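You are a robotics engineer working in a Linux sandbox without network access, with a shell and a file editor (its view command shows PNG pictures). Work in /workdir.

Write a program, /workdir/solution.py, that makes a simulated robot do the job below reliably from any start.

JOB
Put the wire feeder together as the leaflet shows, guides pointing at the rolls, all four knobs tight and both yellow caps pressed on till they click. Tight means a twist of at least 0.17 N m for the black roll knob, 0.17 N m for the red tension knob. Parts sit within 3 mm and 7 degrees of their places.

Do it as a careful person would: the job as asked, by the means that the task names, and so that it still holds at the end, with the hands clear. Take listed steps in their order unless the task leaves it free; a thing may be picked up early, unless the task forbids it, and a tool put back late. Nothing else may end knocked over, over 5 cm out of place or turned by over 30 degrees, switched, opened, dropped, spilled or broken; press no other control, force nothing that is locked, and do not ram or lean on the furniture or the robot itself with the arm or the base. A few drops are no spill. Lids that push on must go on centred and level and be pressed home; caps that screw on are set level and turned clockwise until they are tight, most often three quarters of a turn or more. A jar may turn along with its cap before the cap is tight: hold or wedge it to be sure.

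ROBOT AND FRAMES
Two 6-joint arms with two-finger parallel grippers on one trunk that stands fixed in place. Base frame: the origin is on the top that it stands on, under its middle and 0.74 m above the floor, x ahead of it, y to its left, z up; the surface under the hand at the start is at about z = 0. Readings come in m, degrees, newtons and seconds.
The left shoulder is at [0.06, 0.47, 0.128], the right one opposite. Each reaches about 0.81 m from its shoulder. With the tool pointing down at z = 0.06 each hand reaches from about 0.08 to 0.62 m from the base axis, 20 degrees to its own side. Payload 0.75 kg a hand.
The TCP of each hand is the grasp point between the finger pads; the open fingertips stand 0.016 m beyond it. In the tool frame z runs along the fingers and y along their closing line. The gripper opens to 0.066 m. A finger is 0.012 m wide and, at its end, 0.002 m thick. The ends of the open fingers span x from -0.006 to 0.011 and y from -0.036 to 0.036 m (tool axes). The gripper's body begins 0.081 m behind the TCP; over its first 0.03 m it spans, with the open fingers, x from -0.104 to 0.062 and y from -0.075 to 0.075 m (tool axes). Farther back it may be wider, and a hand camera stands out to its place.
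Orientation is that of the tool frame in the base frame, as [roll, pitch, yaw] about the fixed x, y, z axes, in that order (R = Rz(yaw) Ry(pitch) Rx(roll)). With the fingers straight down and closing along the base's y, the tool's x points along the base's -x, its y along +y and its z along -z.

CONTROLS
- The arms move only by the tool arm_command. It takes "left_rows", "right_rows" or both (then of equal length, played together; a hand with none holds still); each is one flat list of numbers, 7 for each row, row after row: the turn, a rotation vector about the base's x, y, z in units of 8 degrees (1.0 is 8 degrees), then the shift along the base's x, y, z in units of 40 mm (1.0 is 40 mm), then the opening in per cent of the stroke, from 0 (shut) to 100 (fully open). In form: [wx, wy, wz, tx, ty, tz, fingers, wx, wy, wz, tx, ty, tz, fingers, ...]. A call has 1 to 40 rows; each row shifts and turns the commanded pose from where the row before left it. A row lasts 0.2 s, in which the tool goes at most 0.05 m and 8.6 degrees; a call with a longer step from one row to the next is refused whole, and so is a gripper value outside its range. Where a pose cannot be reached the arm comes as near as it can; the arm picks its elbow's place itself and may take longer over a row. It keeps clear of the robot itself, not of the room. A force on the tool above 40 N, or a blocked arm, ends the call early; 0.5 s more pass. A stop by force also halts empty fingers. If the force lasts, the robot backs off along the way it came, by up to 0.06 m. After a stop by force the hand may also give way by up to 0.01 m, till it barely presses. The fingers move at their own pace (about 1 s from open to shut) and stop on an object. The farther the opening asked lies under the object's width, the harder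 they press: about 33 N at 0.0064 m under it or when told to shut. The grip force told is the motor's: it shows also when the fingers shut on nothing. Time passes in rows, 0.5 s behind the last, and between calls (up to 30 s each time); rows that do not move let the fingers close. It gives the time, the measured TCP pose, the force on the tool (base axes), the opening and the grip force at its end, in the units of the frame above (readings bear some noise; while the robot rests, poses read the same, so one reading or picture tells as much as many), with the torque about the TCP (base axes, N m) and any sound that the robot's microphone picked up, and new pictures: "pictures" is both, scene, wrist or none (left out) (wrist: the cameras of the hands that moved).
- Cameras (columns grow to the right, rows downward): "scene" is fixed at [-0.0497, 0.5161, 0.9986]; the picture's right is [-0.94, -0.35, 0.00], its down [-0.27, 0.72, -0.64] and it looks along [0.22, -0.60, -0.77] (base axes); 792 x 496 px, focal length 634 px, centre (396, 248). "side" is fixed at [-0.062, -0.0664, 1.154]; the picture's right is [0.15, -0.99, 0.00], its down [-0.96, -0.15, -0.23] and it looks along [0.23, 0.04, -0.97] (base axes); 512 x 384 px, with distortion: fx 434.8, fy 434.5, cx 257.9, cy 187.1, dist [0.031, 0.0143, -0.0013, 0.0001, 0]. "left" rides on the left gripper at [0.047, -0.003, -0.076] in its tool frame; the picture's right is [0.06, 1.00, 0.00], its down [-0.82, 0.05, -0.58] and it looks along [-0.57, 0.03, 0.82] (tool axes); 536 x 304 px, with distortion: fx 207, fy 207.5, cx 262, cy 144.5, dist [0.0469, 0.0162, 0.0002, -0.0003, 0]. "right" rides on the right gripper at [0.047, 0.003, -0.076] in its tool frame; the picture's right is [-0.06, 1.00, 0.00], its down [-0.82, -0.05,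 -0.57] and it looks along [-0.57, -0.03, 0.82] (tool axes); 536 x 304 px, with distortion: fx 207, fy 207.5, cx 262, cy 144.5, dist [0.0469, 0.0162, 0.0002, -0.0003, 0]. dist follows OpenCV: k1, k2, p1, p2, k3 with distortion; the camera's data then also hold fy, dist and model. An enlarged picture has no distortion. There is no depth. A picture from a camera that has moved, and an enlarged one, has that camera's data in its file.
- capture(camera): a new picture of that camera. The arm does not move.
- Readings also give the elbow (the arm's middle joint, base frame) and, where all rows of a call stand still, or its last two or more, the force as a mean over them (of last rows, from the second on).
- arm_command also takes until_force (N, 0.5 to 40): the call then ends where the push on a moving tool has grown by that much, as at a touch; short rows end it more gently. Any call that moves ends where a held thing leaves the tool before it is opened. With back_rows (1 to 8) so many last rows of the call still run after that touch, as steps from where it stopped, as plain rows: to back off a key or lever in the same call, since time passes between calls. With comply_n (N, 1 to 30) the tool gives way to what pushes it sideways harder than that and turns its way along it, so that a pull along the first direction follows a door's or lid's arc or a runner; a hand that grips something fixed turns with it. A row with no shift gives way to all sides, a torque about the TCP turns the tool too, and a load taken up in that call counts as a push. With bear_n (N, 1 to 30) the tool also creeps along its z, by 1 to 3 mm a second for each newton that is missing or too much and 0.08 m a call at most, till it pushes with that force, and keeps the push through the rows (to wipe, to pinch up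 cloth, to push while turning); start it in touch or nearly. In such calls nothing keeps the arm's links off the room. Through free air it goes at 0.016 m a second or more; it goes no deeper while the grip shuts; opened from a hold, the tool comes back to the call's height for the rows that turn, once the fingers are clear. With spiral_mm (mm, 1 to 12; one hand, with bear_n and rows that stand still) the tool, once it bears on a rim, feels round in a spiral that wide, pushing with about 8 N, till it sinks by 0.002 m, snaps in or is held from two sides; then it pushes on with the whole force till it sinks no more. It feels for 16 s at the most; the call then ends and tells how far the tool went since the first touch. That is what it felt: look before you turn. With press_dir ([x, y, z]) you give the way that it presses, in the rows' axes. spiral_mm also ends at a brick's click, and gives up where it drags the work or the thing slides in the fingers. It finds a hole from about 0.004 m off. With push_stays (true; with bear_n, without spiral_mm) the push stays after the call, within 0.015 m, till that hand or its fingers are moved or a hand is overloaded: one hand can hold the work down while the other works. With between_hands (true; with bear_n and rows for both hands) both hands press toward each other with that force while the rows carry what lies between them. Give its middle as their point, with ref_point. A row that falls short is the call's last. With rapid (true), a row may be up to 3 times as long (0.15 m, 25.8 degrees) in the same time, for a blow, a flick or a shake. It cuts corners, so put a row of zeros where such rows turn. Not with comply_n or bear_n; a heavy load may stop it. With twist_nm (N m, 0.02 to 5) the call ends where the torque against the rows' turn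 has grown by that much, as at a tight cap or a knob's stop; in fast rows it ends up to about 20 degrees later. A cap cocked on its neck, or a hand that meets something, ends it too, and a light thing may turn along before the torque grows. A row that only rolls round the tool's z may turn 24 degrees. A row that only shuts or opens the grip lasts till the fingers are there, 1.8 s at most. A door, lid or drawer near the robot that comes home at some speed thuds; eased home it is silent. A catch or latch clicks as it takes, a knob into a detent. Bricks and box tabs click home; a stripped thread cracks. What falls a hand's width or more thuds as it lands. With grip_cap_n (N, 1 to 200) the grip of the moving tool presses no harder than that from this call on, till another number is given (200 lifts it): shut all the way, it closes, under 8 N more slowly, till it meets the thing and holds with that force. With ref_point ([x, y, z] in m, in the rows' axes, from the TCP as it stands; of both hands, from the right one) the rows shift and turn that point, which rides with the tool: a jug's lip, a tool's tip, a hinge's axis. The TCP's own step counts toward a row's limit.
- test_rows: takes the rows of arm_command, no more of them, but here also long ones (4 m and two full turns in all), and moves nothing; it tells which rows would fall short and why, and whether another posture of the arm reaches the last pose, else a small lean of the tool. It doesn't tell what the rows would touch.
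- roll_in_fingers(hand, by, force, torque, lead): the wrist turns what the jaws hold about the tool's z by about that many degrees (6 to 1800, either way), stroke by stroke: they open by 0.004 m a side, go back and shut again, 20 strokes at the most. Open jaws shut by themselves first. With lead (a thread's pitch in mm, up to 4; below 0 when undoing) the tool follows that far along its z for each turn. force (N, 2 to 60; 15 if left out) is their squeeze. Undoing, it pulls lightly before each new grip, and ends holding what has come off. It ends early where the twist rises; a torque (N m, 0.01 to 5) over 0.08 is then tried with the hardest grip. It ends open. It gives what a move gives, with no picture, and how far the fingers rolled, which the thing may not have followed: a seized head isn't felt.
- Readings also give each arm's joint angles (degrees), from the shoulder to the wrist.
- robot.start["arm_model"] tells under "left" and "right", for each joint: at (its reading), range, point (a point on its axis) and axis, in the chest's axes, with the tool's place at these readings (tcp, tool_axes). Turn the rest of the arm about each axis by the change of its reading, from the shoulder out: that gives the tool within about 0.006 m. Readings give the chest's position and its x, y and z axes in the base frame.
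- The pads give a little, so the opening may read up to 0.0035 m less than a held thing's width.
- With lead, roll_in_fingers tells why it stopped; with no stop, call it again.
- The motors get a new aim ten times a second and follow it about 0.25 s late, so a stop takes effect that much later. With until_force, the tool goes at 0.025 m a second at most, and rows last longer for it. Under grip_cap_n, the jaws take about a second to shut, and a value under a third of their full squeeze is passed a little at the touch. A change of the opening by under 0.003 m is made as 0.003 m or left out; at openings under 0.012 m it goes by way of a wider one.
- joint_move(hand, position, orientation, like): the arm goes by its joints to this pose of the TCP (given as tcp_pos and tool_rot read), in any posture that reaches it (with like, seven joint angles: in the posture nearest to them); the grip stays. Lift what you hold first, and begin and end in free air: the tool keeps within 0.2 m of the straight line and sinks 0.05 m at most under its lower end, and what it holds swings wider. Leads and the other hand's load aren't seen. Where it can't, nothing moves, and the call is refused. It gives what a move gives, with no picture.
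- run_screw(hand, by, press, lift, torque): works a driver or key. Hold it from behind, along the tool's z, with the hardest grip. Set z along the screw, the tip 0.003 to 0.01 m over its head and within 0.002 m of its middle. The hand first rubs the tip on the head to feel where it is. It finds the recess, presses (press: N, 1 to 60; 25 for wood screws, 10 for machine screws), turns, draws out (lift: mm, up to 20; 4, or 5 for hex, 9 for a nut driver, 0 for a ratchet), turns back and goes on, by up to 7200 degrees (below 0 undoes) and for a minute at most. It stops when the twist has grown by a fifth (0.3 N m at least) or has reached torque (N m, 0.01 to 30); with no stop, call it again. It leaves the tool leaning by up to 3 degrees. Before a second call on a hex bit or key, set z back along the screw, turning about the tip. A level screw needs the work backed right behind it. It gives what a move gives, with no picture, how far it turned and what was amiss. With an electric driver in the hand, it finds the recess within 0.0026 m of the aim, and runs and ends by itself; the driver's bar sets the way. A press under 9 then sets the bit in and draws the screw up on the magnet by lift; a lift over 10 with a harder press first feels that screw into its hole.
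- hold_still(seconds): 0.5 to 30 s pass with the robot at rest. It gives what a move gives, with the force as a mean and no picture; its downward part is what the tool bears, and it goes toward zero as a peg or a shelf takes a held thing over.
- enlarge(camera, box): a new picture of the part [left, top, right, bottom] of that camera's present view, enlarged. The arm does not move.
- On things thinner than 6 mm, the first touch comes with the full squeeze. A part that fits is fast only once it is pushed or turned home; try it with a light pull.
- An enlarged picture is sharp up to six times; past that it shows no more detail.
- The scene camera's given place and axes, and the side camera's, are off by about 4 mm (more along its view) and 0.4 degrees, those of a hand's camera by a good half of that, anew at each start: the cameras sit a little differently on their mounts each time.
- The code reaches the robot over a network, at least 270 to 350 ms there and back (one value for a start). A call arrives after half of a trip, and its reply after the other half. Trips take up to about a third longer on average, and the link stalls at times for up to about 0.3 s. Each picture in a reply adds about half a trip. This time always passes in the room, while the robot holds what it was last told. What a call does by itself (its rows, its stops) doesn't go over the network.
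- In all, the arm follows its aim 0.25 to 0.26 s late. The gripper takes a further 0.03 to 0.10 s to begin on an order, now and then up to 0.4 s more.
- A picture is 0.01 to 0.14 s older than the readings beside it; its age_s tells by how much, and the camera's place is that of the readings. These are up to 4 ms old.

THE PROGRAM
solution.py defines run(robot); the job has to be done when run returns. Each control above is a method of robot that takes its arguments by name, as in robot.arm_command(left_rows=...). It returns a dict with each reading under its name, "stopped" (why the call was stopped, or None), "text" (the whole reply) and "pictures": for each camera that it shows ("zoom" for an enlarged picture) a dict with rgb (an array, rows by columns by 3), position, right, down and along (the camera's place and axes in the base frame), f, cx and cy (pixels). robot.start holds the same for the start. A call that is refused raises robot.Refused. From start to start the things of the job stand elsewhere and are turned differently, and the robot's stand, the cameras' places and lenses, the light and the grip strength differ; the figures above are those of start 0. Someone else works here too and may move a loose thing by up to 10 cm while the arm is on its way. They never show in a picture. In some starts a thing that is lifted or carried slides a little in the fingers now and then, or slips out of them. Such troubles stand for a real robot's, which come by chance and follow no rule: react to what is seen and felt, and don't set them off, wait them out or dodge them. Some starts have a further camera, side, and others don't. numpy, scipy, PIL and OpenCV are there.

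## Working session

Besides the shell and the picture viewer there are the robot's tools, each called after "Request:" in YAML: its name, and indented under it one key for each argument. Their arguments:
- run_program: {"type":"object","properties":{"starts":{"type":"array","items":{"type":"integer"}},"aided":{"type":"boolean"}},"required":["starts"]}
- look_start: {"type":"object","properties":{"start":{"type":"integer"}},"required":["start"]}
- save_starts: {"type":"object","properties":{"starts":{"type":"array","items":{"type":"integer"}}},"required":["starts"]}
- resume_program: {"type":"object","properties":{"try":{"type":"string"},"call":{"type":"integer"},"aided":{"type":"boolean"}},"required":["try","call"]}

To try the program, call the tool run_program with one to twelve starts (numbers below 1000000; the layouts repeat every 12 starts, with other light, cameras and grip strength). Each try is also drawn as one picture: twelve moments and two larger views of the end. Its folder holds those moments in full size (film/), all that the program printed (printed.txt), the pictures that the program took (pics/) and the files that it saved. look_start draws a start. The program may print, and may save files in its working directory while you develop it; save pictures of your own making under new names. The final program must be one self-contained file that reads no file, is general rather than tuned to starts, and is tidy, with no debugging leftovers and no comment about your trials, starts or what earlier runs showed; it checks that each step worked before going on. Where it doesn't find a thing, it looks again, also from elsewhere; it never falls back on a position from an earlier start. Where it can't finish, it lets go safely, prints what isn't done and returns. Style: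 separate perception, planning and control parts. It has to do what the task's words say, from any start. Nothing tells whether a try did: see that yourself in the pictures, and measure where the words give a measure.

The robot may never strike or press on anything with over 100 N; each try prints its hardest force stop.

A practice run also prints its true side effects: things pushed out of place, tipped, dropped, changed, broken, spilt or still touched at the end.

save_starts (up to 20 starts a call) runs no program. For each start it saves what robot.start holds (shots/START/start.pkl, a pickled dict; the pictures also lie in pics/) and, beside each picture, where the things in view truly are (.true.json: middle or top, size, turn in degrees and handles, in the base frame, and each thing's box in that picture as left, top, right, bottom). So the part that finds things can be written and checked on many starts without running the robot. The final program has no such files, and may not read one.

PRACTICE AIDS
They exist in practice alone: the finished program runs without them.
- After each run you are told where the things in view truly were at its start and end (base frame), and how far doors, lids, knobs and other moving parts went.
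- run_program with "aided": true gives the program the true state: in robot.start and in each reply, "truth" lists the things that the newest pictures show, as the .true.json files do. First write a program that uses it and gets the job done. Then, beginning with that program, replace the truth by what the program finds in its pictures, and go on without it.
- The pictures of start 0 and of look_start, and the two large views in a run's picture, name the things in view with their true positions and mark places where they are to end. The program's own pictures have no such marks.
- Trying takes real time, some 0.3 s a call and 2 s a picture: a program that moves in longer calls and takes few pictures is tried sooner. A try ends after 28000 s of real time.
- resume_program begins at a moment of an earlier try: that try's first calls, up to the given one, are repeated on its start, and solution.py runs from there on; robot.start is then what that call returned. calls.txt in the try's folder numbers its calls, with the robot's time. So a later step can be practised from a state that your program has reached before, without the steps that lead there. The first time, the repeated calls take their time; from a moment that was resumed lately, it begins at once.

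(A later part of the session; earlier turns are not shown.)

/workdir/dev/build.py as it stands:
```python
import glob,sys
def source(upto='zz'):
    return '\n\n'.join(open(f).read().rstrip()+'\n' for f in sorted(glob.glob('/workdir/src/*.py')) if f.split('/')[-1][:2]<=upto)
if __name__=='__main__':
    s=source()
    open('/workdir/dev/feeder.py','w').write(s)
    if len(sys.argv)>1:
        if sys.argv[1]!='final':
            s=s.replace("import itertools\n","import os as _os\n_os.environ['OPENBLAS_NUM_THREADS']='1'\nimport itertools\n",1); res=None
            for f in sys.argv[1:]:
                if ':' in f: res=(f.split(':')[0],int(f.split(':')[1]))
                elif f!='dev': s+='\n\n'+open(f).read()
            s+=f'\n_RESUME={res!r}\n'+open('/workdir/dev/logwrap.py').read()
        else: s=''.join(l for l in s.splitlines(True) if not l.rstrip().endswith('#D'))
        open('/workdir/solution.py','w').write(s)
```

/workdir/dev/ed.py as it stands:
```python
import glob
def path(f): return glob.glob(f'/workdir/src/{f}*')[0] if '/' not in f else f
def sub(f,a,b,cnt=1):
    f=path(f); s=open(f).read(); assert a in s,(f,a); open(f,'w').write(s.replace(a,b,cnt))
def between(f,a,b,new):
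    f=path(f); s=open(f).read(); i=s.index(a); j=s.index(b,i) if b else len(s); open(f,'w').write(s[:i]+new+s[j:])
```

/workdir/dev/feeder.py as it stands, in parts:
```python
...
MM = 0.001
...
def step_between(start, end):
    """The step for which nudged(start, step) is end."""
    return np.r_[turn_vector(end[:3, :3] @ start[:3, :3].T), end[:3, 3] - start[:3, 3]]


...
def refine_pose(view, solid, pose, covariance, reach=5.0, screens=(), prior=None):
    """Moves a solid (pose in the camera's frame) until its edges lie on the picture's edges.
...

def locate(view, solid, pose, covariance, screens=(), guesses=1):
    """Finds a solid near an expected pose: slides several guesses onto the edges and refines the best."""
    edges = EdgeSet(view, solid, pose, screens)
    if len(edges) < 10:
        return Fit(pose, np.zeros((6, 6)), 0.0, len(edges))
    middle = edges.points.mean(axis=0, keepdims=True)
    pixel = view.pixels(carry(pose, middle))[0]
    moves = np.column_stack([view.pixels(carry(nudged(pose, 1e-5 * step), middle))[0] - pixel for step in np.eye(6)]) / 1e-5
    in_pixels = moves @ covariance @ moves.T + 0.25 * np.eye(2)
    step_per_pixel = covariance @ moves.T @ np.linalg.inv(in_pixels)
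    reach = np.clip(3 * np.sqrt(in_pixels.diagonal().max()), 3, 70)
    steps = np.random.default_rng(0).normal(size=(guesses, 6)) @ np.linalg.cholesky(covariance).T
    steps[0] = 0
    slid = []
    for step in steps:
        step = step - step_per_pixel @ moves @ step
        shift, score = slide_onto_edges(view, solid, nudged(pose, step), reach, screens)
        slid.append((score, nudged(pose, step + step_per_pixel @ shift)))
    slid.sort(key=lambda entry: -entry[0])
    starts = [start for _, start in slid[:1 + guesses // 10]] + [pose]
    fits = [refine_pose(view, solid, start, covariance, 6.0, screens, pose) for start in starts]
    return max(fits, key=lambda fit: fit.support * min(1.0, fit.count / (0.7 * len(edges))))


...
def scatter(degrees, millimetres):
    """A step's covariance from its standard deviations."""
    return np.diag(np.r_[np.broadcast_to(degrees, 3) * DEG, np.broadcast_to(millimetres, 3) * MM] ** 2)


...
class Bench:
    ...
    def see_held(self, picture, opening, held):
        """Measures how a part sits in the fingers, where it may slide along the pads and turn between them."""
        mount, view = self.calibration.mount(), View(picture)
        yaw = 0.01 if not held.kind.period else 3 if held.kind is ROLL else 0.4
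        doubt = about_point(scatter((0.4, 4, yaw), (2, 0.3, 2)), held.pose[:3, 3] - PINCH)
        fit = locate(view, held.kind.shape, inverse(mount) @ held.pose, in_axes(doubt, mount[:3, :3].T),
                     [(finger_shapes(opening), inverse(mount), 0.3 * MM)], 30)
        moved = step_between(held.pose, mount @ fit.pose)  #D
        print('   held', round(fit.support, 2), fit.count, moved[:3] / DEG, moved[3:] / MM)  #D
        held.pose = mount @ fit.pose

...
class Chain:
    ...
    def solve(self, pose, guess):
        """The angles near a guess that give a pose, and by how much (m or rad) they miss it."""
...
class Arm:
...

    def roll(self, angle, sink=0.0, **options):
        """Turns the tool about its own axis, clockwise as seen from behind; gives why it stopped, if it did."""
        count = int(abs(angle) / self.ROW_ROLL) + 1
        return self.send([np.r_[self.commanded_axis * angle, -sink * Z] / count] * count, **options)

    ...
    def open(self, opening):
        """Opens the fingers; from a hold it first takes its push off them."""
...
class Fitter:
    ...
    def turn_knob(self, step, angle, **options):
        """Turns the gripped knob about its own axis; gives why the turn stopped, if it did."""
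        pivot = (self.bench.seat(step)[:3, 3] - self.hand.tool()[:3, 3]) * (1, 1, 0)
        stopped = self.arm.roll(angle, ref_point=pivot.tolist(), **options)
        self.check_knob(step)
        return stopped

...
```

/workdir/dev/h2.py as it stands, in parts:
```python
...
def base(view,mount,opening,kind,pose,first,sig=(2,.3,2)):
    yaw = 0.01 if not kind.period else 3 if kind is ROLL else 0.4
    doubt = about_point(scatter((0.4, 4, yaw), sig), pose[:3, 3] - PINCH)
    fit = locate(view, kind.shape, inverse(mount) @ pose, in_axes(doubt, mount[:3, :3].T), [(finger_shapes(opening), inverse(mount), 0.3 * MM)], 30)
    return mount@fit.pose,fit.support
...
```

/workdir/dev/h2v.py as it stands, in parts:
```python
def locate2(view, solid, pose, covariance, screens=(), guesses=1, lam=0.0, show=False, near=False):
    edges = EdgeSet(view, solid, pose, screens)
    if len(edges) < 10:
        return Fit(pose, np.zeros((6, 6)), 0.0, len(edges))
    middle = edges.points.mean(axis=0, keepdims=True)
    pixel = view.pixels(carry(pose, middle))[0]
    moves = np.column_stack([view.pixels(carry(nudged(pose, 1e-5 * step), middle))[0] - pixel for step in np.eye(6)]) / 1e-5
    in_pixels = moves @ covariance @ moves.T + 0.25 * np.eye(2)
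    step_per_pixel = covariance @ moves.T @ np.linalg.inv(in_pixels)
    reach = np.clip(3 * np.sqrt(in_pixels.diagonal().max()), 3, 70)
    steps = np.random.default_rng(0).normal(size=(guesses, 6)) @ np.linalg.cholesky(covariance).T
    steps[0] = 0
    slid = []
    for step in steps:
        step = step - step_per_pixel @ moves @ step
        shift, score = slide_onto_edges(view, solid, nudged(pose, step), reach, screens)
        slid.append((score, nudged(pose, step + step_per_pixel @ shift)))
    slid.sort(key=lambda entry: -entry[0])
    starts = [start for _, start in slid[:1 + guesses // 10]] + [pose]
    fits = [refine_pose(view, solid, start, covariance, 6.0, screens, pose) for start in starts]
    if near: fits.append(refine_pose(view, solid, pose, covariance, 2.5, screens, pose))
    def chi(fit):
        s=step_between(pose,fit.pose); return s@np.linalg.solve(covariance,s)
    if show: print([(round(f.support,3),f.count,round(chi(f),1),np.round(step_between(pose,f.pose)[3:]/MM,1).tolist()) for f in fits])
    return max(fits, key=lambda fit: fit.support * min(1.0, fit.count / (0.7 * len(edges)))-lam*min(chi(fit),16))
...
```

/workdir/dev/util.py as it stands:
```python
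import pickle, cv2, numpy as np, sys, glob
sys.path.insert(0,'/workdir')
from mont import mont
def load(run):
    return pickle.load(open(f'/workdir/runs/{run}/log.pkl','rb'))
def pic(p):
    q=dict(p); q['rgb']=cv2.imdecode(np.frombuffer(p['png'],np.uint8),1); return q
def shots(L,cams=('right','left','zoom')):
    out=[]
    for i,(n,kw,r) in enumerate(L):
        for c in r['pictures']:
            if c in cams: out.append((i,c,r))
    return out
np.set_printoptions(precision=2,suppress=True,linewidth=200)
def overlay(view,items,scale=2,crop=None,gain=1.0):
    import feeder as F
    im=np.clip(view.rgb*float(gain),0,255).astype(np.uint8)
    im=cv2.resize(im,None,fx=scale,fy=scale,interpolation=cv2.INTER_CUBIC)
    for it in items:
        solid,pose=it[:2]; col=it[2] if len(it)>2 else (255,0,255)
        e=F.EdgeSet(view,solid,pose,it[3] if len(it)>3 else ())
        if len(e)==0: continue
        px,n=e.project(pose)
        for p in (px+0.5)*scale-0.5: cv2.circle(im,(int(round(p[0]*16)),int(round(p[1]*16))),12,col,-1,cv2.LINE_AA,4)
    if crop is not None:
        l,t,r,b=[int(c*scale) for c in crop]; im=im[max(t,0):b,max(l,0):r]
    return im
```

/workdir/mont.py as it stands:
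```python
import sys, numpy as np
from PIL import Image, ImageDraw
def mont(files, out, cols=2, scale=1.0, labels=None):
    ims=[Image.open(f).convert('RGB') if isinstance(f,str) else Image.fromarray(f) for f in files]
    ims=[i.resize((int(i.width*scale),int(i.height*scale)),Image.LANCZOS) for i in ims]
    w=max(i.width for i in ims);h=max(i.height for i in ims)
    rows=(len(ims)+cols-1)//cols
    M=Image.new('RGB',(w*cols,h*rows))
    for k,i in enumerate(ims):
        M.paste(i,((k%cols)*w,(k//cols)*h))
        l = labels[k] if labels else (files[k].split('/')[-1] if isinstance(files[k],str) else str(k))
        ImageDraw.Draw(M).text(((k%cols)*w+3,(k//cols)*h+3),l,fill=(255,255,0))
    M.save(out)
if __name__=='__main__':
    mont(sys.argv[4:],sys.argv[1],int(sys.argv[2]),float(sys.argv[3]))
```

```bash
cd /workdir && sed -n '905,945p;1028,1045p' runs/034_start159/out.txt | cut -c1-150; grep -n -B12 -A12 'refused' runs/034_start160/out.txt | cut -c1-150; cd dev; python3 - <<'EOF'
from util import *
L=load('034_start160')
for i,(n,kw,r) in enumerate(L):
    if 'refused' in r: print(i,r['refused'],np.reshape(kw['right_rows'],(-1,7))[:2],{k:v for k,v in kw.items() if k!='right_rows'}); print(L[i-1][2]['text'])
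EOF
```

```text
black roll knob (inlet side): a move was refused: row 1 steps farther than a row can; nothing moved
  SETBACK at call 691
   t=1736.1 miss [-0.8  0.5  0.2] [ 0.1 -0.3 -6.9] F [-0.2 -0.1 -3.2]
   fit 0.63 222 chi2 0.5 [ 0.1 -0.   0. ] [0.  0.1 0.3]
===== black roll knob (inlet side) call 695
  INSPECT black roll knob (inlet side)
   fit 0.64 241 chi2 1.8 [0.2 0.  0.1] [-0.1 -0.3  0.4]
   seated black roll knob (inlet side) | 0.64 192 [-0.7 -0.3  0. ] [-0.4 -0.5  1. ] 0.95 0.92
   t=1744.0 miss [-0.4  0.4 -0.4] [-0.7 -2.3 -3.4] F [-0.7  0.5  1.6]
   t=1746.4 miss [ 0.1 -0.1 -0.1] [ 0.6  0.  -0.3] F [0.3 0.5 1.6]
   t=1748.9 miss [-0.6  0.2  0.4] [ 0.1 -0.3 -1.6] F [ 0.6  1.4 -1.4]
   t=1751.3 miss [-0.  -0.1 -0.1] [-0.9 -1.2  0.8] F [1.6 2.6 1.7]
   t=1752.8 miss [ 0.1 -0.3  0.2] [-0.6 -0.4  0.4] F [-1.4 -1.5  0.6]
   t=1759.0 stroke 161 0.01 0.0243 10.2
   t=1763.1 miss [-0.1  0.3  0. ] [-0.5 -0.  -2.1] F [-0.6  0.5 -3.9]
   t=1768.5 miss [ 0.1  0.2 -0.2] [-0.7 -1.7  0.6] F [-0.4  1.2  1.3]
   t=1769.9 miss [-0.5  0.3 -0.1] [-0.6 -2.3 -3.7] F [-0.7 -2.6  0.5]
   t=1771.4 miss [-0.3  0.1  0.4] [-1.2 -0.4 -3.6] F [-0.3 -1.  -1.1]
   t=1777.6 stroke 161 0.03 0.0241 2.3
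   t=1780.7 miss [-0.1 -0.  -0.3] [-0.9 -0.7 -0.3] F [ 0.7  0.6 -3.7]
   t=1786.2 miss [-0.2 -0.   0.2] [ 0.5 -1.2 -2. ] F [0.5 1.1 2.7]
   t=1787.7 miss [-0.3  0.1  0.2] [-0.3 -1.7 -2.2] F [-0.7 -1.4 -0.1]
   t=1789.1 miss [-0.2  0.2 -0.3] [-0.6 -1.5 -2. ] F [-1.1 -1.  -1.6]
   >> None | stopped in row 13 (right hand): the torque grew by the amount asked; the commanded pose is now the measured one
   t=1794.8 stroke 65 -0.15 0.0239 -1.6
   t=1798.3 miss [-0.7  0.3  1.4] [-4.6  0.8 -1.4] F [ 2.   4.3 -0.9]
   t=1799.7 miss [-0.5  0.2  0.2] [-1.2 -0.3 -1.3] F [ 2.4  3.6 -1. ]
   t=1803.3 miss [0.2 0.  0.4] [0.6 3.7 2.1] F [0.2 0.6 2. ]
   t=1804.8 miss [-0.4  0.3  0.4] [-1.6 -0.7 -2.8] F [1.9 2.9 1.8]
   t=1806.2 miss [-0.1 -0.1  0. ] [-0.5 -0.6 -2.5] F [ 2.4  5.2 -0.1]
   tight 7 [0.12, 0.14, 0.13, -0.03, 0.22, 0.24, 0.32, 0.33]
   t=1819.2 miss [ 0.5 -0.2 -0.2] [0.5 0.6 2.6] F [ 0.5 -0.8 -3.7]
   fit 0.59 152 chi2 0.3 [-0.   0.1  0.1] [0.1 0.1 0.3]
   again pressure arm 0.28 1.0 0.97 0.47 [-0.4  0.5  0. ]
   seated black roll knob (inlet side) | 0.39 168 [-0.2 -0.   0. ] [-0.2  0.8 -1.4] 0.95 0.96
   seated blue guide (inlet side) | 0.63 149 [-0.6 -0.5  0.7] [ 0.1  0.3 -0.5] 1.0 0.92
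===== black roll knob (outlet side) call 744
   no fit 0.0 0
   again black roll knob 0.12 1.0 0.87 0.62 [-2.2 -0.2  0. ]
  grasp [439.3  88.1  19.1] lean 32 q [ 51.9  54.7  39.7  12.5  57.6 -24.4] open 49.0 cost 4.77
   t=1829.9 miss [-0.4  0.4  0.4] [-0.3 -1.4 -8.6] F [ 6.7  8.4 -1.3]
===== pressure arm (inlet side) call 851
   no fit 0.66 16
   again pressure arm 0.13 0.69 0.94 0.71 [-0.1  0.1  0. ]
  grasp [ 277.9 -419.3   18.5] lean 0 q [ 12.8 -15.  140.   -1.8  56.2  11.6] open 48.0 cost 2.26
   t=2043.5 miss [-0.4  0.6 -0.2] [-2.9 -0.9 -0.5] F [0.  0.9 2.4]
   t=2045.7 miss [0.2 0.2 0.4] [ 1.7 -0.5 -0.4] F [-0.1  0.2  2. ]
   width 23.599999999999998 32.5
   >> None | stopped in row 5 (right hand): the held thing left the tool; the commanded pose is now the measured one
pressure arm (inlet side): the part has slipped out of the fingers
  SETBACK at call 858
   t=2054.2 miss [ 0.3 -0.1  0.1] [0.8 0.7 0.4] F [ 0.4  0.5 -3.4]
   fit 0.74 59 chi2 0.7 [-0.   0.1  0. ] [-0.1 -0.3  0.3]
===== pressure arm (inlet side) call 862
  search ['pressure arm']
   fit 0.64 115 chi2 0.1 [0.  0.  0.1] [-0.2 -0.   0.2]
   NEW pressure arm 0.27 1.0 0.97 0.73 [ 248.  -401.1   11.5] 0
   no fit 0.68 18
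   again pressure arm 0.13 0.71 0.0 0.02 [-0.1 -0.5  0. ]
538-   t=1035.9 miss [0.1 0.1 0.2] [-0.4  0.5  0.2] F [ 0.6 -0.3  2.2]
539-   t=1037.8 miss [ 0.1 -0.   0.2] [-0.7  0.3  1.1] F [0.5 0.8 1.6]
540-   t=1037.8 off seat [-0.7  0.4 19.1] tilt 0.1 F [0.5 0.8 1.6]
541-   t=1040.3 off seat [-0.1  1.   6.7] tilt 0.3 F [-0.7 -2.3 13.9]
542-   t=1040.3 off seat [-0.1  1.   6.7] tilt 0.3 F [-0.7 -2.3 13.9]
543-   fit 0.74 87 chi2 0.4 [-0.   0.1 -0.1] [ 0.2  0.  -0. ]
544-   held 0.47 171 [ 0.   0.5 -0. ] [ 0.3 -0.  -0.3]
545-   t=1040.3 off seat [-0.   0.6  7. ] tilt 0.3 F [-0.7 -2.3 13.9]
546-   t=1045.7 miss [-0.5  0.3 -0.1] [-0.5 -1.3 -2.6] F [ 0.3  0.1 -2. ]
547-   t=1049.2 miss [ 0.2 -0.6  0.5] [ 0.1  1.4 -0.3] F [0.5 0.9 0.9]
548-   t=1050.6 miss [ 0.   0.2 -0.1] [-0.3 -1.5 -1.6] F [-1.3 -1.   0.1]
549-   t=1052.2 miss [-0.2  0.5 -0.2] [-1.1 -2.1 -2.1] F [-2.3 -2.  -0.4]
550:red tension knob (outlet side): a move was refused: row 1 steps farther than a row can; nothing moved
551-  SETBACK at call 503
552-   t=1058.5 miss [-0.1  0.3  0.1] [ 2.5  2.2 -0.9] F [ 0.3  0.8 -2.9]
553-   fit 0.69 135 chi2 10.9 [-0.2 -0.1  0. ] [-0.2  0.7  1.6]
554-===== red tension knob (outlet side) call 507
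555-  INSPECT red tension knob (outlet side)
556-   fit 0.8 83 chi2 0.1 [ 0. -0.  0.] [-0.1 -0.   0.1]
557-   seated red tension knob (outlet side) | 0.68 241 [ 0.7 -0.5 -0. ] [-0.8  0.8  6.2] 1.0 0.61
558-   t=1068.5 miss [-0.4  0.7  0. ] [-1.8 -1.9 -3.9] F [0.5 0.5 2.1]
559-   t=1070.9 miss [-0.   0.1  0. ] [-0.  -0.3 -0.3] F [0.8 0.3 2.9]
560-   t=1073.6 miss [-0.2  0.3 -0.1] [-0.3 -0.8 -2.5] F [ 0.2 -0.3 -1.8]
561-   t=1076.7 miss [ 0.3 -0.4  0.2] [-0.2 -0.4  0.9] F [0.6 0.6 1.9]
562-   t=1083.6 stroke 161 0.02 0.0241 5.6
503 row 1 steps farther than a row can; nothing moved [[-0.2  -0.06 -2.7  -0.   -0.   -0.    0.  ]
 [-0.2  -0.06 -2.7  -0.   -0.   -0.    0.  ]] {'ref_point': [0.005369694632725075, 0.002228373523122412, -0.0], 'twist_nm': 0.15, 'bear_n': 4}
t: 1054.7
left_tcp_pos: [0.2969, 0.471, 0.2828]
left_tool_rot: [-180.0, 0.0, 179.9]
left_ft_force: [-0.6, 0.3, 0.1]
left_mean force: [0.13, -0.17, -0.05]
left_ft_torque: [0.01, 0.03, -0.01]
left_grip_width: 0.0659
left_grip_force: 0.1
left_joint angles: [-0.2, -22.2, 0.0, 101.8, 0.0, 100.4, -0.3]
left_elbow: [0.0021, 0.47, 0.4281]
right_tcp_pos: [0.3126, -0.2483, 0.0857]
right_tool_rot: [179.3, 3.4, 24.2]
right_ft_force: [-1.0, -0.3, 1.0]
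right_mean force: [-1.75, -1.29, -0.13]
right_ft_torque: [-0.11, 0.01, 0.02]
right_grip_width: 0.0241
right_grip_force: 15.6
right_joint angles: [41.1, 4.2, 0.0, 113.1, 0.3, 66.0, -163.3]
right_elbow: [0.1219, -0.4159, 0.423]
right joints allow a turn about the tool's z of: [330.0, -10.0]
chest position: [-0.0001, -0.0001, 0.1279]
chest axes: [[1.0, 0.0, 0.0], [0.0, 1.0, 0.0], [0.0, 0.0, 1.0]]
```

```bash
cd /workdir/dev; python3 - <<'EOF'
from util import *
A=[]
for d in sorted(glob.glob('/workdir/runs/034_*')):
    L=load(d.split('/')[-1])
    for i,(n,kw,r) in enumerate(L):
        if 'ref_point' in kw:
            rows=np.reshape(kw['right_rows'],(-1,7)); ang=np.linalg.norm(rows[0,:3])*8
            if ang>9:
                p=np.array(kw['ref_point'])*1e3; w=rows[0,:3]*8*np.pi/180
                s=np.linalg.norm(rows[0,3:6]*40-np.cross(w,p))
                A.append((round(s,2),round(np.linalg.norm(p),1),'refused' in r,d[-3:],i,np.round(p[:2],1).tolist()))
A.sort(reverse=True); print(len(A)); [print(a) for a in A[:14]]; print(np.percentile([a[1] for a in A],[5,25,50,75,95]))
EOF
sed -n 1,42p ../src/25_hand.py; cat s3.py
```

```text
352
(np.float64(2.25), np.float64(5.9), True, '159', 691, [4.0, 4.4])
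(np.float64(2.19), np.float64(5.8), True, '160', 503, [5.4, 2.2])
(np.float64(1.81), np.float64(4.8), False, '155', 139, [3.7, 3.0])
(np.float64(1.74), np.float64(4.6), False, '162', 518, [3.5, 3.0])
(np.float64(1.73), np.float64(4.6), False, '162', 346, [3.5, 2.9])
(np.float64(1.67), np.float64(4.4), False, '155', 430, [3.5, 2.6])
(np.float64(1.63), np.float64(4.3), False, '155', 487, [4.0, 1.6])
(np.float64(1.57), np.float64(4.2), False, '156', 147, [3.0, 2.9])
(np.float64(1.57), np.float64(4.1), False, '156', 392, [3.1, 2.8])
(np.float64(1.53), np.float64(4.0), False, '155', 265, [3.4, 2.2])
(np.float64(1.53), np.float64(4.0), False, '113', 610, [3.5, 2.0])
(np.float64(1.52), np.float64(4.0), False, '155', 301, [3.4, 2.1])
(np.float64(1.52), np.float64(4.0), False, '154', 193, [3.1, 2.6])
(np.float64(1.5), np.float64(4.0), False, '156', 407, [3.2, 2.4])
[0.36 1.18 2.   3.   3.7 ]
# =============================================================================
# The robot's own shapes (millimetres; the hand in its tool frame)
# =============================================================================

PAD_MIDDLE = np.array([2.6, 0, 0]) * MM
PINCH = np.array([1.5, 0, 8]) * MM
FINGERS_DOWN = frame(rotation=turn(X * np.pi))
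FULL_OPENING = 66 * MM
ARM_BASE = (Solid().turned((0, 0, 0), Z, [(0, 108), (10, 108)], edges=False)
            .turned((0, 0, 0), Z, [(10, 62), (70, 78), (160, 78)], edges=False)
            .box((-200, -55, 0), (0, 55, 60), edges=False))
TRUNK = (Solid().turned((0, 0, 0), Z, [(0, 47), (40, 47), (95, 32)], edges=False)
         .turned((0, 0, 60), unit(np.array([-0.3, 0, 1])), [(0, 22), (600, 22)], edges=False))


def finger_shapes(opening):
    """The two fingers; their edges are the lines that stand out in the hand camera's pictures."""
    shape = Solid(1.5)
    for side in (-1, 1):
        def place(points):
            return (np.array(points) + (0, opening / 2 / MM, 0)) * (1, side, 1) + PAD_MIDDLE / MM
        shape.block(place([(-36.0, 8.6, -70), (-4.6, 0, 16), (-36.0, 36.0, -70), (-4.6, 3.3, 16),
                           (23.3, 8.6, -70), (4.6, 0, 16), (23.3, 36.0, -70), (4.6, 3.3, 16)]), edges=False)
        shape.block(place(list(itertools.product((-36, 25), (24, 44), (-70, -43)))), edges=False)
        for line in ([(4.97, 3.89, 14.92), (11.40, 15.12, -14.60)], [(3.8, -0.06, 16), (-3.8, -0.06, 16)],
                     [(-5.40, 0.13, 14.17), (-26.96, 6.17, -45)]):
            shape.line_mark(*place(line), X)
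    return shape


@cache
def hand_points(opening):
    """Points all over the fingers and the hand, to test what they would touch."""
    finger = []
    for z in (16, 12, 7, 2, -4, -12, -22, -32):
        back = 16 - z
        finger += itertools.product(np.linspace(-5 - 0.36 * back, 5 + 0.22 * back, 3 + back // 12), (0, 3.5 + 0.38 * back), [z])
    finger += itertools.product((-36, -16, 5, 25), (6, 25, 44), (-43, -70, -111))
    finger = np.array(finger) + (PAD_MIDDLE + opening / 2 * Y) / MM
    body = [*itertools.product((-104, -75), (-25, 0, 25), (-80, -115, -150)), *itertools.product((62,), (-20, 20), (-70, -111)),
            *itertools.product((-35, 35), (-35, 35), (-150, -190, -230))]
    return np.concatenate([finger, finger * (1, -1, 1), body]) * MM
from util import *
import glob, feeder as F, os
from scipy.spatial.transform import Rotation as R
np.set_printoptions(precision=1)
rows=[]
for d in sorted(glob.glob('/workdir/runs/02[124568]_*/views.pkl')+glob.glob('/workdir/runs/01[6-9]_*/views.pkl')):
    run=d.split('/')[-2]; L=load(run); V=pickle.load(open(d,'rb'))
    if not V or 'state' not in V[0] or len(V[0]['state'])!=26: continue
    ch=F.Chain(L[0][2],'right')
    for i,(n,kw,r) in enumerate(L):
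        if 'twist_nm' in kw and 'refused' not in r:
            v=[v for v in V if v['call']<i][-1]
            c=F.Calibration(ch,np.eye(4)); c.first_plate=v['first']; c.state=v['state']; c.last_angles=v['angles']
            b=L[i-1][2]
            def tool(b):
                pose=F.frame(np.array(b['right_tcp_pos']),R.from_euler('xyz',b['right_tool_rot'],degrees=True).as_matrix())
                return c.tool(ch.solve(pose,ch.angles(np.array(b['right_joint angles'],float)))[0])
            T=tool(b)
            st=min([s for s in F.LEAFLET_STEPS if s.fastening=='thread'],key=lambda s:np.linalg.norm(((c.plate()@s.seat)-T)[:2,3]))
            p=(c.plate()@st.seat)[:3,3].copy(); p[2]=T[2,3]-0.008
            e=F.carry(F.inverse(T),p)*1e3; e2=F.carry(F.inverse(tool(r)),p)*1e3
            rows.append((run,i,st.kind.name[:3],'bear_n' in kw,e,e2,r['right_joint angles'][6],r['right_grip_width'],bool(r['stopped']),T[2,3]*1e3))
pickle.dump(rows,open('/workdir/tmp/strokes.pkl','wb'))
E=np.array([x[4][0] for x in rows]); W=np.array([x[7] for x in rows]); B=np.array([x[3] for x in rows]); S=np.array([x[8] for x in rows]); E2=np.array([x[5][0] for x in rows])
print(len(rows),E.mean(),E.std())
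for lo in np.arange(-5,5,0.5):
    m=(E>=lo)&(E<lo+0.5)
    if m.any(): print(lo,m.sum(),'lost',(W[m]<0.0218).sum(),'| first strokes',(m&B).sum(),'stopped',(m&B&S).sum(),'e after',np.median(E2[m]).round(1))
```

```bash
cd /workdir/dev; python3 - <<'EOF'
from ed import *
# roll about a pivot
sub('60','''    def roll(self, angle, sink=0.0, **options):
        """Turns the tool about its own axis, clockwise as seen from behind; gives why it stopped, if it did."""
        count = int(abs(angle) / self.ROW_ROLL) + 1
''','''    def roll(self, angle, sink=0.0, pivot=None, **options):
        """Turns the tool about its own axis or one close by, clockwise as seen from behind; gives why it stopped, if it did."""
        count = int(abs(angle) / self.ROW_ROLL) + 1
        if pivot is not None:
            options['ref_point'] = (pivot / max(1.0, np.linalg.norm(pivot) / self.FARTHEST_PIVOT)).tolist()
''')
sub('60','''    SLACK =''','''    FARTHEST_PIVOT = 4.4 * MM
    SLACK =''')
sub('70','''        stopped = self.arm.roll(angle, ref_point=pivot.tolist(), **options)''','''        stopped = self.arm.roll(angle, pivot=pivot, **options)''')
# held part
sub('30','''def locate(view, solid, pose, covariance, screens=(), guesses=1):
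    """Finds a solid near an expected pose: slides several guesses onto the edges and refines the best."""
''','''def locate(view, solid, pose, covariance, screens=(), guesses=1, caution=0.0):
    """Finds a solid near an expected pose: slides several guesses onto the edges and refines the best.

    A fit at an unlikely pose has to have more support than one at the expected pose, by `caution`.
    """
''')
sub('30','''    fits = [refine_pose(view, solid, start, covariance, 6.0, screens, pose) for start in starts]
    return max(fits, key=lambda fit: fit.support * min(1.0, fit.count / (0.7 * len(edges))))
''','''
    def merit(fit):
        away = step_between(pose, fit.pose)
        surprise = min(1.0, away @ np.linalg.solve(covariance, away) / 16)
        return fit.support * min(1.0, fit.count / (0.7 * len(edges))) - caution * surprise

    return max((refine_pose(view, solid, start, covariance, 6.0, screens, pose) for start in starts), key=merit)
''')
sub('45',"scatter((0.4, 4, yaw), (2, 0.3, 2))","scatter((0.4, 4, yaw), (0.7, 0.3, 2))")
sub('45',"0.3 * MM)], 30)","0.3 * MM)], guesses=30, caution=0.08)")
EOF
python3 build.py; cd ..; sed -n '260,505p' runs/034_start159/out.txt | grep -v -E '^ +(fit|no fit|search|again)' | cut -c1-150;  sed -n '505,806p' runs/034_start159/out.txt | grep -v -E '^ +(fit|no fit|search|again (dri|red|pre|bla))' | cut -c1-150
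```

```text
  HELP None call 189
  plate [ 267.2 -165.2   34.7] -89.01498346618743
# gauge 0 [0.5, 1.8, 17.6, 5.5, 6.6]
   leaflet [ 616.8 -145.6    0. ] -90.14135463616499 1.8538602895593013
   leaflet [556.1 339.2   0. ] -90.38480950856508 1.4846486398978873
   NEW black roll knob 0.35 1.0 0.68 0.71 [323.8  75.    9. ] 0
   NEW black roll knob 0.42 1.0 0.71 0.67 [440.6  91.3   9. ] 0
   NEW yellow cap 0.43 1.0 0.54 0.55 [ 316.6 -285.1   43. ] 0
   NEW pressure arm 0.38 0.87 0.95 0.58 [433.9 -87.2  11.5] 0
   NEW red tension knob 0.38 0.88 0.82 0.72 [  85.6 -245.2   16. ] 0
   NEW brass guide 0.36 0.9 0.51 0.59 [ 265.5 -252.5   50. ] 0
   FORGET yellow cap [ 316.6 -285.1   43. ]
   NEW yellow cap 0.43 1.0 0.74 0.58 [ 481.1 -296.2    8. ] 0
   NEW yellow cap 0.44 0.76 0.8 0.62 [ 341.6 -332.1    8. ] 0
   NEW red tension knob 0.39 0.85 0.82 0.67 [ 432.5 -284.9   16. ] 0
   FORGET brass guide [ 272.5 -262.9   50. ]
   NEW pressure arm 0.29 0.99 0.89 0.45 [ 248.4 -406.1   11.5] 0
   NEW yellow cap 0.14 1.0 0.53 0.58 [ 272.2 -273.2   43. ] 0
  GONE
   NEW drive roll 0.34 1.0 0.96 0.63 [197.1  96.    6.8] 0
   NEW drive roll 0.28 1.0 0.92 0.76 [104.9  84.6   6.8] 0
   NEW brass guide 0.36 0.88 0.51 0.58 [ 268.6 -254.5   50. ] 0
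   OUSTS [('yellow cap', array([ 272.2, -273.2,   43. ]))] brass guide
   FORGET brass guide [ 267.9 -250.1   50. ]
   NEW yellow cap 0.13 1.0 0.51 0.58 [ 274.5 -273.9   43. ] 0
  GONE
   NEW brass guide 0.37 0.88 0.52 0.59 [ 268.6 -254.5   50. ] 0
   OUSTS [('yellow cap', array([ 274.5, -273.9,   43. ]))] brass guide
brass guide (outlet side): the part does not stay where it was seen
  SETBACK at call 258
   t=657.3 miss [ 1.2  0.4 -0. ] [  0.4   0.4 -11.4] F [  4.1 -12.8   0.4]
   NEW yellow cap 0.13 1.0 0.57 0.56 [ 274.2 -273.6   43. ] 0
   OUSTS [('brass guide', array([ 269.9, -244.3,   50. ]))] yellow cap
  GONE
   NEW brass guide 0.38 0.92 0.51 0.58 [ 269.1 -256.9   50. ] 0
   OUSTS [('yellow cap', array([ 274.2, -273.6,   43. ]))] brass guide
   FORGET brass guide [ 272.5 -258.    50. ]
   NEW yellow cap 0.15 1.0 0.49 0.61 [ 272.7 -273.1   43. ] 0
  GONE
   NEW brass guide 0.37 0.88 0.49 0.59 [ 268.8 -254.9   50. ] 0
   OUSTS [('yellow cap', array([ 272.7, -273.1,   43. ]))] brass guide
brass guide (outlet side): the part does not stay where it was seen
  SETBACK at call 278
   t=748.1 miss [0.7 0.6 0.4] [ 1.2 -2.  -8.7] F [ 0.4  0.8 -1.8]
   NEW yellow cap 0.14 1.0 0.53 0.59 [ 273.  -272.8   43. ] 0
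   OUSTS [('brass guide', array([ 271.7, -245.6,   50. ]))] yellow cap
  GONE
   NEW brass guide 0.37 0.9 0.51 0.59 [ 268.5 -255.4   50. ] 0
   OUSTS [('yellow cap', array([ 273. , -272.8,   43. ]))] brass guide
   FORGET brass guide [ 268.1 -246.8   50. ]
   NEW yellow cap 0.13 1.0 0.53 0.61 [ 274.8 -275.3   43. ] 0
  GONE
brass guide (outlet side): the part does not stay where it was seen
  SETBACK at call 296
   t=836.3 miss [ 1.1  0.7 -0. ] [ -0.2  -1.4 -15. ] F [ 1.2 -1.1 -4.2]
brass guide (outlet side): no such part was found where the hand can take it
  SETBACK at call 360
brass guide (outlet side): brass guide (outlet side) went wrong too often
  SETBACK at call 361
===== brass guide (outlet side) call 364
  HELP None call 424
  plate [ 267.1 -165.1   34.6] -89.00601382119899
# gauge 0 [0.4, 6.6, 19.1, 2.6, 5.1]
   leaflet [ 607.8 -143.7    0. ] -86.89663466965399 1.6697676870970126
   leaflet [555.5 338.9   0. ] -91.26729180859341 1.4725859673387511
   NEW black roll knob 0.35 1.0 0.69 0.71 [323.3  74.4   9. ] 0
   NEW black roll knob 0.43 1.0 0.69 0.66 [439.9  90.6   9. ] 0
   NEW black roll knob 0.32 1.0 0.72 0.39 [260.6 -35.8   9. ] 0
   NEW yellow cap 0.43 1.0 0.54 0.55 [ 316.2 -284.9   43. ] 0
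   NEW pressure arm 0.38 0.8 0.95 0.59 [433.6 -87.7  11.5] 0
   NEW red tension knob 0.38 0.77 0.83 0.73 [  86.  -245.2   16. ] 0
   NEW brass guide 0.36 0.89 0.54 0.59 [ 265.8 -252.    50. ] 0
   FORGET black roll knob [261.9 -37.    9. ]
   again yellow cap 0.32 1.0 0.26 0.36 [-0.5  9.9  0. ]
   FORGET yellow cap [ 316.2 -284.9   43. ]
   NEW pressure arm 0.42 0.89 0.95 0.52 [ 247.  -405.8   11.5] 0
   NEW yellow cap 0.43 1.0 0.74 0.59 [ 482.6 -298.1    8. ] 0
   again brass guide 0.28 0.92 0.44 0.53 [2.7 1.  0. ]
   NEW red tension knob 0.39 0.8 0.83 0.67 [ 431.4 -285.5   16. ] 0
   again brass guide 0.14 1.0 0.62 0.42 [ 1.7 -8.3  0. ]
   NEW yellow cap 0.23 1.0 0.87 0.53 [ 341.2 -335.2    8. ] 0
   again brass guide 0.14 1.0 0.62 0.42 [-0.7 -4.4  0. ]
   again brass guide 0.13 0.81 0.51 0.48 [-0.6 11.6  0. ]
   NEW yellow cap 0.14 1.0 0.56 0.57 [ 272.9 -273.7   43. ] 0
   OUSTS [('brass guide', array([ 268.8, -252.2,   50. ]))] yellow cap
  GONE
   NEW drive roll 0.32 1.0 0.95 0.64 [197.   95.5   6.8] 0
   NEW drive roll 0.29 0.98 0.93 0.78 [104.4  84.2   6.8] 0
   again yellow cap 0.36 0.58 0.2 0.54 [-0.3  0.8  0. ]
brass guide (outlet side): no such part was found where the hand can take it
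  SETBACK at call 501
   NEW brass guide 0.37 0.87 0.51 0.58 [ 267.9 -254.8   50. ] 0
   OUSTS [('yellow cap', array([ 272.9, -273.7,   43. ]))] brass guide
   again brass guide 0.14 0.88 0.66 0.41 [ 4.9 -2.   0. ]
   NEW black roll knob 0.14 0.73 0.82 0.4 [ 255.9 -214.6   44. ] 0
   again brass guide 0.14 1.0 0.61 0.45 [-2.5  0.3  0. ]
  grasp [ 268.7 -233.6   63.1] lean 49 q [ -71.1   55.6   36.5  -12.1   41.  -152.7] open 35.0 cost 16.77
   t=1328.5 miss [ 0.1 -0.3 -0.1] [-0.7  1.9  0.4] F [ 2.1 -8.9  0.1]
   t=1330.8 miss [-0.8 -0.1 -0.1] [-0.7 -0.5 12.5] F [ 0.  -0.7  2.4]
   t=1332.6 miss [-0.9 -0.5 -0.4] [-1.5 -1.9  6.6] F [ 0.6 -3.1  7.4]
   t=1334.5 miss [1.7 0.8 0.2] [  0.9   0.9 -17. ] F [ 0.2 -2.1 -1.7]
   t=1336.1 miss [-0.2 -0.   0.5] [ 1.9  1.9 -2.9] F [ 3.2 -8.3 -1. ]
   t=1338.7 miss [-0.5 -0.5 -0.2] [ 0.2 -0.6 12.1] F [-0.1 -1.9  1.5]
   t=1340.5 miss [-0.6 -0.9 -0.7] [-2.7 -1.9  6.2] F [-0.2  1.1  6.6]
   t=1342.4 miss [1.3 1.1 0.2] [ -0.    0.1 -15.5] F [ 0.6 -1.6 -3.1]
   t=1343.8 miss [0.1 0.1 0.3] [1.6 1.1 0.4] F [  3.7 -12.9  -0.9]
   t=1346.4 miss [-0.8 -0.1  0.1] [ 1.  -0.  10.8] F [ 0.6 -1.2  2.5]
   t=1348.3 miss [-0.5 -0.6 -0.7] [-1.6 -1.5  6.4] F [-2.4  8.   5.4]
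brass guide (outlet side): the fingers did not get down beside the part
  SETBACK at call 523
   t=1351.3 miss [1.1 0.9 0.6] [  0.7  -0.9 -18. ] F [ 0.7 -1.3 -3.3]
   again brass guide 0.13 0.64 0.61 0.57 [0.6 5.3 0. ]
  grasp [ 271.8 -229.7   64.9] lean 54 q [-69.3  56.1  37.7 -26.8  38.1  33.2] open 20.999999999999996 cost 21.39
   t=1371.3 miss [0.8 0.4 0.2] [ -1.    1.8 -11.1] F [  4.7 -11.9  -2. ]
   t=1373.4 miss [-0.5 -0.1 -0.3] [-0.6  0.3  9.2] F [ 2.2 -3.6  1.5]
   t=1375.0 miss [-1.   0.3  0.6] [ 0.7 -1.3  8.3] F [-1.9  5.   4.7]
   t=1376.8 miss [ 1.2 -0.2 -0.3] [ -0.3   1.5 -16.9] F [ 0.4 -2.  -3. ]
   t=1378.2 miss [-0.1 -0.2 -0. ] [ 0.6 -0.2  1.3] F [  5.3 -10.5  -0.8]
   t=1380.9 miss [-0.4 -0.4 -0.2] [ 0.1 -0.3  9. ] F [-1.2  1.7  2.2]
   t=1382.6 miss [-1.2  0.5  0.6] [ 0.5 -2.1  8. ] F [-1.5  2.2  5.3]
   t=1384.4 miss [ 1.9  0.4 -0.2] [  0.3   2.3 -17.8] F [ 0.5 -2.  -3.5]
   t=1385.9 miss [-0.  -0.3  0. ] [ 1.   0.6 -2.4] F [  5.5 -11.8  -1.1]
   t=1388.5 miss [-0.8 -0.6 -0.4] [-0.5 -0.5 13.5] F [ 0.4 -1.4  1.3]
   t=1390.3 miss [-1.   0.8  0.5] [-1.3 -2.2  7.7] F [-2.2  8.6  6.7]
brass guide (outlet side): the fingers did not get down beside the part
  SETBACK at call 540
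   t=1393.3 miss [ 1.6 -0.2 -0.1] [  1.6   1.2 -18.7] F [ 0.2 -1.5 -3.2]
   again brass guide 0.12 0.68 0.56 0.4 [0.3 1.3 0. ]
  UNSEEN
   NEW brass guide 0.38 0.88 0.51 0.61 [ 268.6 -255.8   50. ] 0
   again brass guide 0.13 0.62 0.55 0.66 [-1.8 10.3  0. ]
   again brass guide 0.11 0.68 0.49 0.42 [2.8 0.5 0. ]
   FORGET brass guide [ 266.8 -245.5   50. ]
   NEW yellow cap 0.13 1.0 0.54 0.56 [ 273.9 -274.5   43. ] 0
  GONE
   NEW brass guide 0.37 0.84 0.51 0.6 [ 268.1 -255.3   50. ] 0
   OUSTS [('yellow cap', array([ 273.9, -274.5,   43. ]))] brass guide
   again brass guide 0.13 0.48 0.63 0.67 [-0.7  8.1  0. ]
   again brass guide 0.1 0.73 0.4 0.45 [1.  7.3 0. ]
   FORGET brass guide [ 267.4 -247.2   50. ]
   NEW yellow cap 0.13 1.0 0.51 0.61 [ 274.4 -275.2   43. ] 0
  GONE
   NEW brass guide 0.37 0.83 0.53 0.6 [ 268.7 -254.5   50. ] 0
   OUSTS [('yellow cap', array([ 274.4, -275.2,   43. ]))] brass guide
   again brass guide 0.15 0.77 0.74 0.45 [ 6.1 -7.8  0. ]
brass guide (outlet side): the part does not stay where it was seen
  SETBACK at call 562
brass guide (outlet side): brass guide (outlet side) went wrong too often
  SETBACK at call 564
===== brass guide (outlet side) call 567
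   NEW brass guide 0.22 1.0 0.63 0.48 [ 266.3 -254.6   50. ] 0
   again brass guide 0.14 1.0 0.76 0.46 [ 1.5 -4.7  0. ]
   again brass guide 0.13 1.0 0.57 0.5 [-1.   3.2  0. ]
   again brass guide 0.14 1.0 0.71 0.42 [ 1.4 -0.9  0. ]
  grasp [ 268.1 -258.1   64. ] lean 0 q [ 45.5  -6.2 121.1  -1.9  66.3 -42.9] open 38.0 cost 1.71
   t=1519.2 miss [-0.2  0.1  0.4] [ 0.  -1.4  0.7] F [-0.1  0.   2.1]
   t=1521.5 miss [ 0.1  0.1 -0.1] [ 1.2 -0.9 -0.4] F [0.6 0.4 2.2]
   width 13.1 32.7
   t=1524.9 miss [-0.   0.1 -0.1] [-0.1  0.7  0.7] F [ 0.4 -0.5 -4.2]
   held 0.56 189 [-0.6 -0.1 -0.3] [-0.8  0.1  8.7]
   held 0.51 186 [ 0.3 -1.1 -0.4] [-0.6 -0.1  0.5]
   t=1529.8 miss [-0.5  0.2 -0.1] [-0.4 -1.  -1.6] F [ 0.3 -0.1  1.5]
   t=1531.6 miss [-0.2  0.2 -0. ] [ 0.  -0.   0.3] F [0.4 1.5 1.8]
   t=1531.6 off seat [-0.1 -0.1 11.3] tilt 0.3 F [0.4 1.5 1.8]
   t=1534.0 off seat [ 0.8  0.9 -1. ] tilt 0.2 F [-1.9 -1.2 14.6]
   t=1534.0 off seat [ 0.8  0.9 -1. ] tilt 0.2 F [-1.9 -1.2 14.6]
   held 0.55 186 [-0.5  1.1  0.1] [ 0.5  0.3 -0.2]
   t=1534.0 off seat [ 0.3  0.3 -0.7] tilt 1.0 F [-1.9 -1.2 14.6]
   t=1539.9 miss [-0.7  0.3  0.1] [-1.  -1.  -2.9] F [-0.3  1.1 -3. ]
   seated brass guide (outlet side) | 0.58 145 [-1.1  1.1  0.2] [-0.3  0.4 -3.2] 1.0 0.82
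   seated white guide (middle) | 0.7 162 [1.1 0.6 0.3] [-0.3 -0.   0.4] 1.0 0.87
===== drive roll (inlet side) call 593
```

```bash
cd /workdir/dev; cat seatstat.py; cat seat2.py | head -60; python3 - <<'EOF'
import glob,re,numpy as np,collections
S=collections.defaultdict(list)
for f in glob.glob('/workdir/runs/02[128]_*/out.txt')+glob.glob('/workdir/runs/034_*/out.txt')+glob.glob('/workdir/runs/019_*/out.txt'):
    for l in open(f):
        if l.startswith('   seated'):
            a,b=l.split('|'); n=[float(x) for x in re.findall(r'-?\d+\.?\d*',b)]
            S[' '.join(a.split()[1:3])].append(n+[int(f.split('start')[1].split('/')[0])])
np.set_printoptions(precision=2,suppress=True,linewidth=200)
for k,v in S.items():
    v=np.array(v); print(k,len(v),'support',np.percentile(v[:,0],[0,1,5,25,50]),'contrast',np.percentile(v[:,9],[0,1,5,25,50]),'ang',np.percentile(np.linalg.norm(v[:,2:5],axis=1),[50,95,99,100]),'z',np.percentile(v[:,7],[0,5,50,95,100]))
EOF
```

```text
from util import *
import re
S={}; N={}
for d in sorted(glob.glob(f'/workdir/runs/{sys.argv[1]}_*')):
    for l in open(d+'/out.txt'):
        if l.startswith('====='): k=l[6:].split(' call')[0]; n=0
        elif 'stroke' in l: n+=1
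        elif l.strip().startswith('tight'): N.setdefault(k[:5],[]).append(n)
        elif l.strip().startswith('seated'): S.setdefault(k,[]).append([float(x) for x in re.findall(r'-?\d+\.?\d*',l)])
for k,v in S.items():
    v=np.array(v); print(k[:34].ljust(34),'sup',v[:,0].min(),'n',v[:,1].min(),'ang',np.abs(v[:,2:5]).max(0),'xy',np.abs(v[:,5:7]).max(0),'z',np.percentile(v[:,7],(0,50,100)),v[:,8:].min(0))
print(N)
from util import *
O=sum((pickle.load(open(f'../tmp/seat{i}.pkl','rb')) for i in (0,1)),[])
print('own unseen',[(o[0],o[1],o[2]) for o in O if o[3] and not o[4]])
for k in sorted({o[2] for o in O}):
    v=np.array([o[4] for o in O if o[2]==k and o[4]]); print(k.ljust(17),len(v),'p3',np.percentile(v,3,0),'med',np.median(v,0),'p97',np.percentile(v,97,0)[3:])
for o in O:
    if o[4] and (o[4][0]<.3 or o[4][1]<.4 or o[4][3]>6 or o[4][4]>2.5 or o[4][5]>3): print(o[:4],np.array(o[4]))
blue guide 301 support [0.49 0.53 0.56 0.61 0.65] contrast [0.75 0.77 0.79 0.85 0.89] ang [ 1.39  2.24  3.18 11.43] z [-5.8 -3.2 -0.9  0.1  3.6]
white guide 381 support [0.36 0.46 0.64 0.7  0.75] contrast [0.   0.01 0.55 0.66 0.77] ang [0.82 1.64 2.67 4.02] z [-17.9  -3.1  -0.1   1.    1.9]
brass guide 191 support [0.2  0.39 0.54 0.59 0.63] contrast [0.51 0.52 0.56 0.65 0.71] ang [ 1.77  3.58  6.22 13.25] z [-7.5  -5.4  -3.   -0.45  9.8 ]
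drive roll 117 support [0.58 0.61 0.64 0.69 0.73] contrast [0.92 0.93 0.95 0.96 0.97] ang [2.3  3.76 4.01 4.16] z [-1.5  -0.92  0.    1.2   2.  ]
black roll 171 support [0.35 0.39 0.41 0.49 0.59] contrast [0.9  0.92 0.93 0.96 0.97] ang [0.64 1.93 2.39 3.4 ] z [-2.6 -1.2  0.4  2.6 11.1]
pressure arm 129 support [0.59 0.6  0.63 0.7  0.75] contrast [0.83 0.83 0.86 0.89 0.92] ang [1.42 1.93 2.85 3.38] z [-2.1  -2.   -1.3  -0.24  0.9 ]
yellow cap 169 support [0.31 0.49 0.6  0.69 0.74] contrast [0.   0.   0.3  0.44 0.52] ang [0.72 1.58 5.64 5.94] z [-5.6  -0.8   0.6   1.62  2.6 ]
red tension 161 support [0.52 0.58 0.61 0.64 0.68] contrast [0.51 0.66 0.73 0.81 0.84] ang [0.5  1.02 1.24 1.4 ] z [-1.  -0.3  0.7  1.8  6.2]
```

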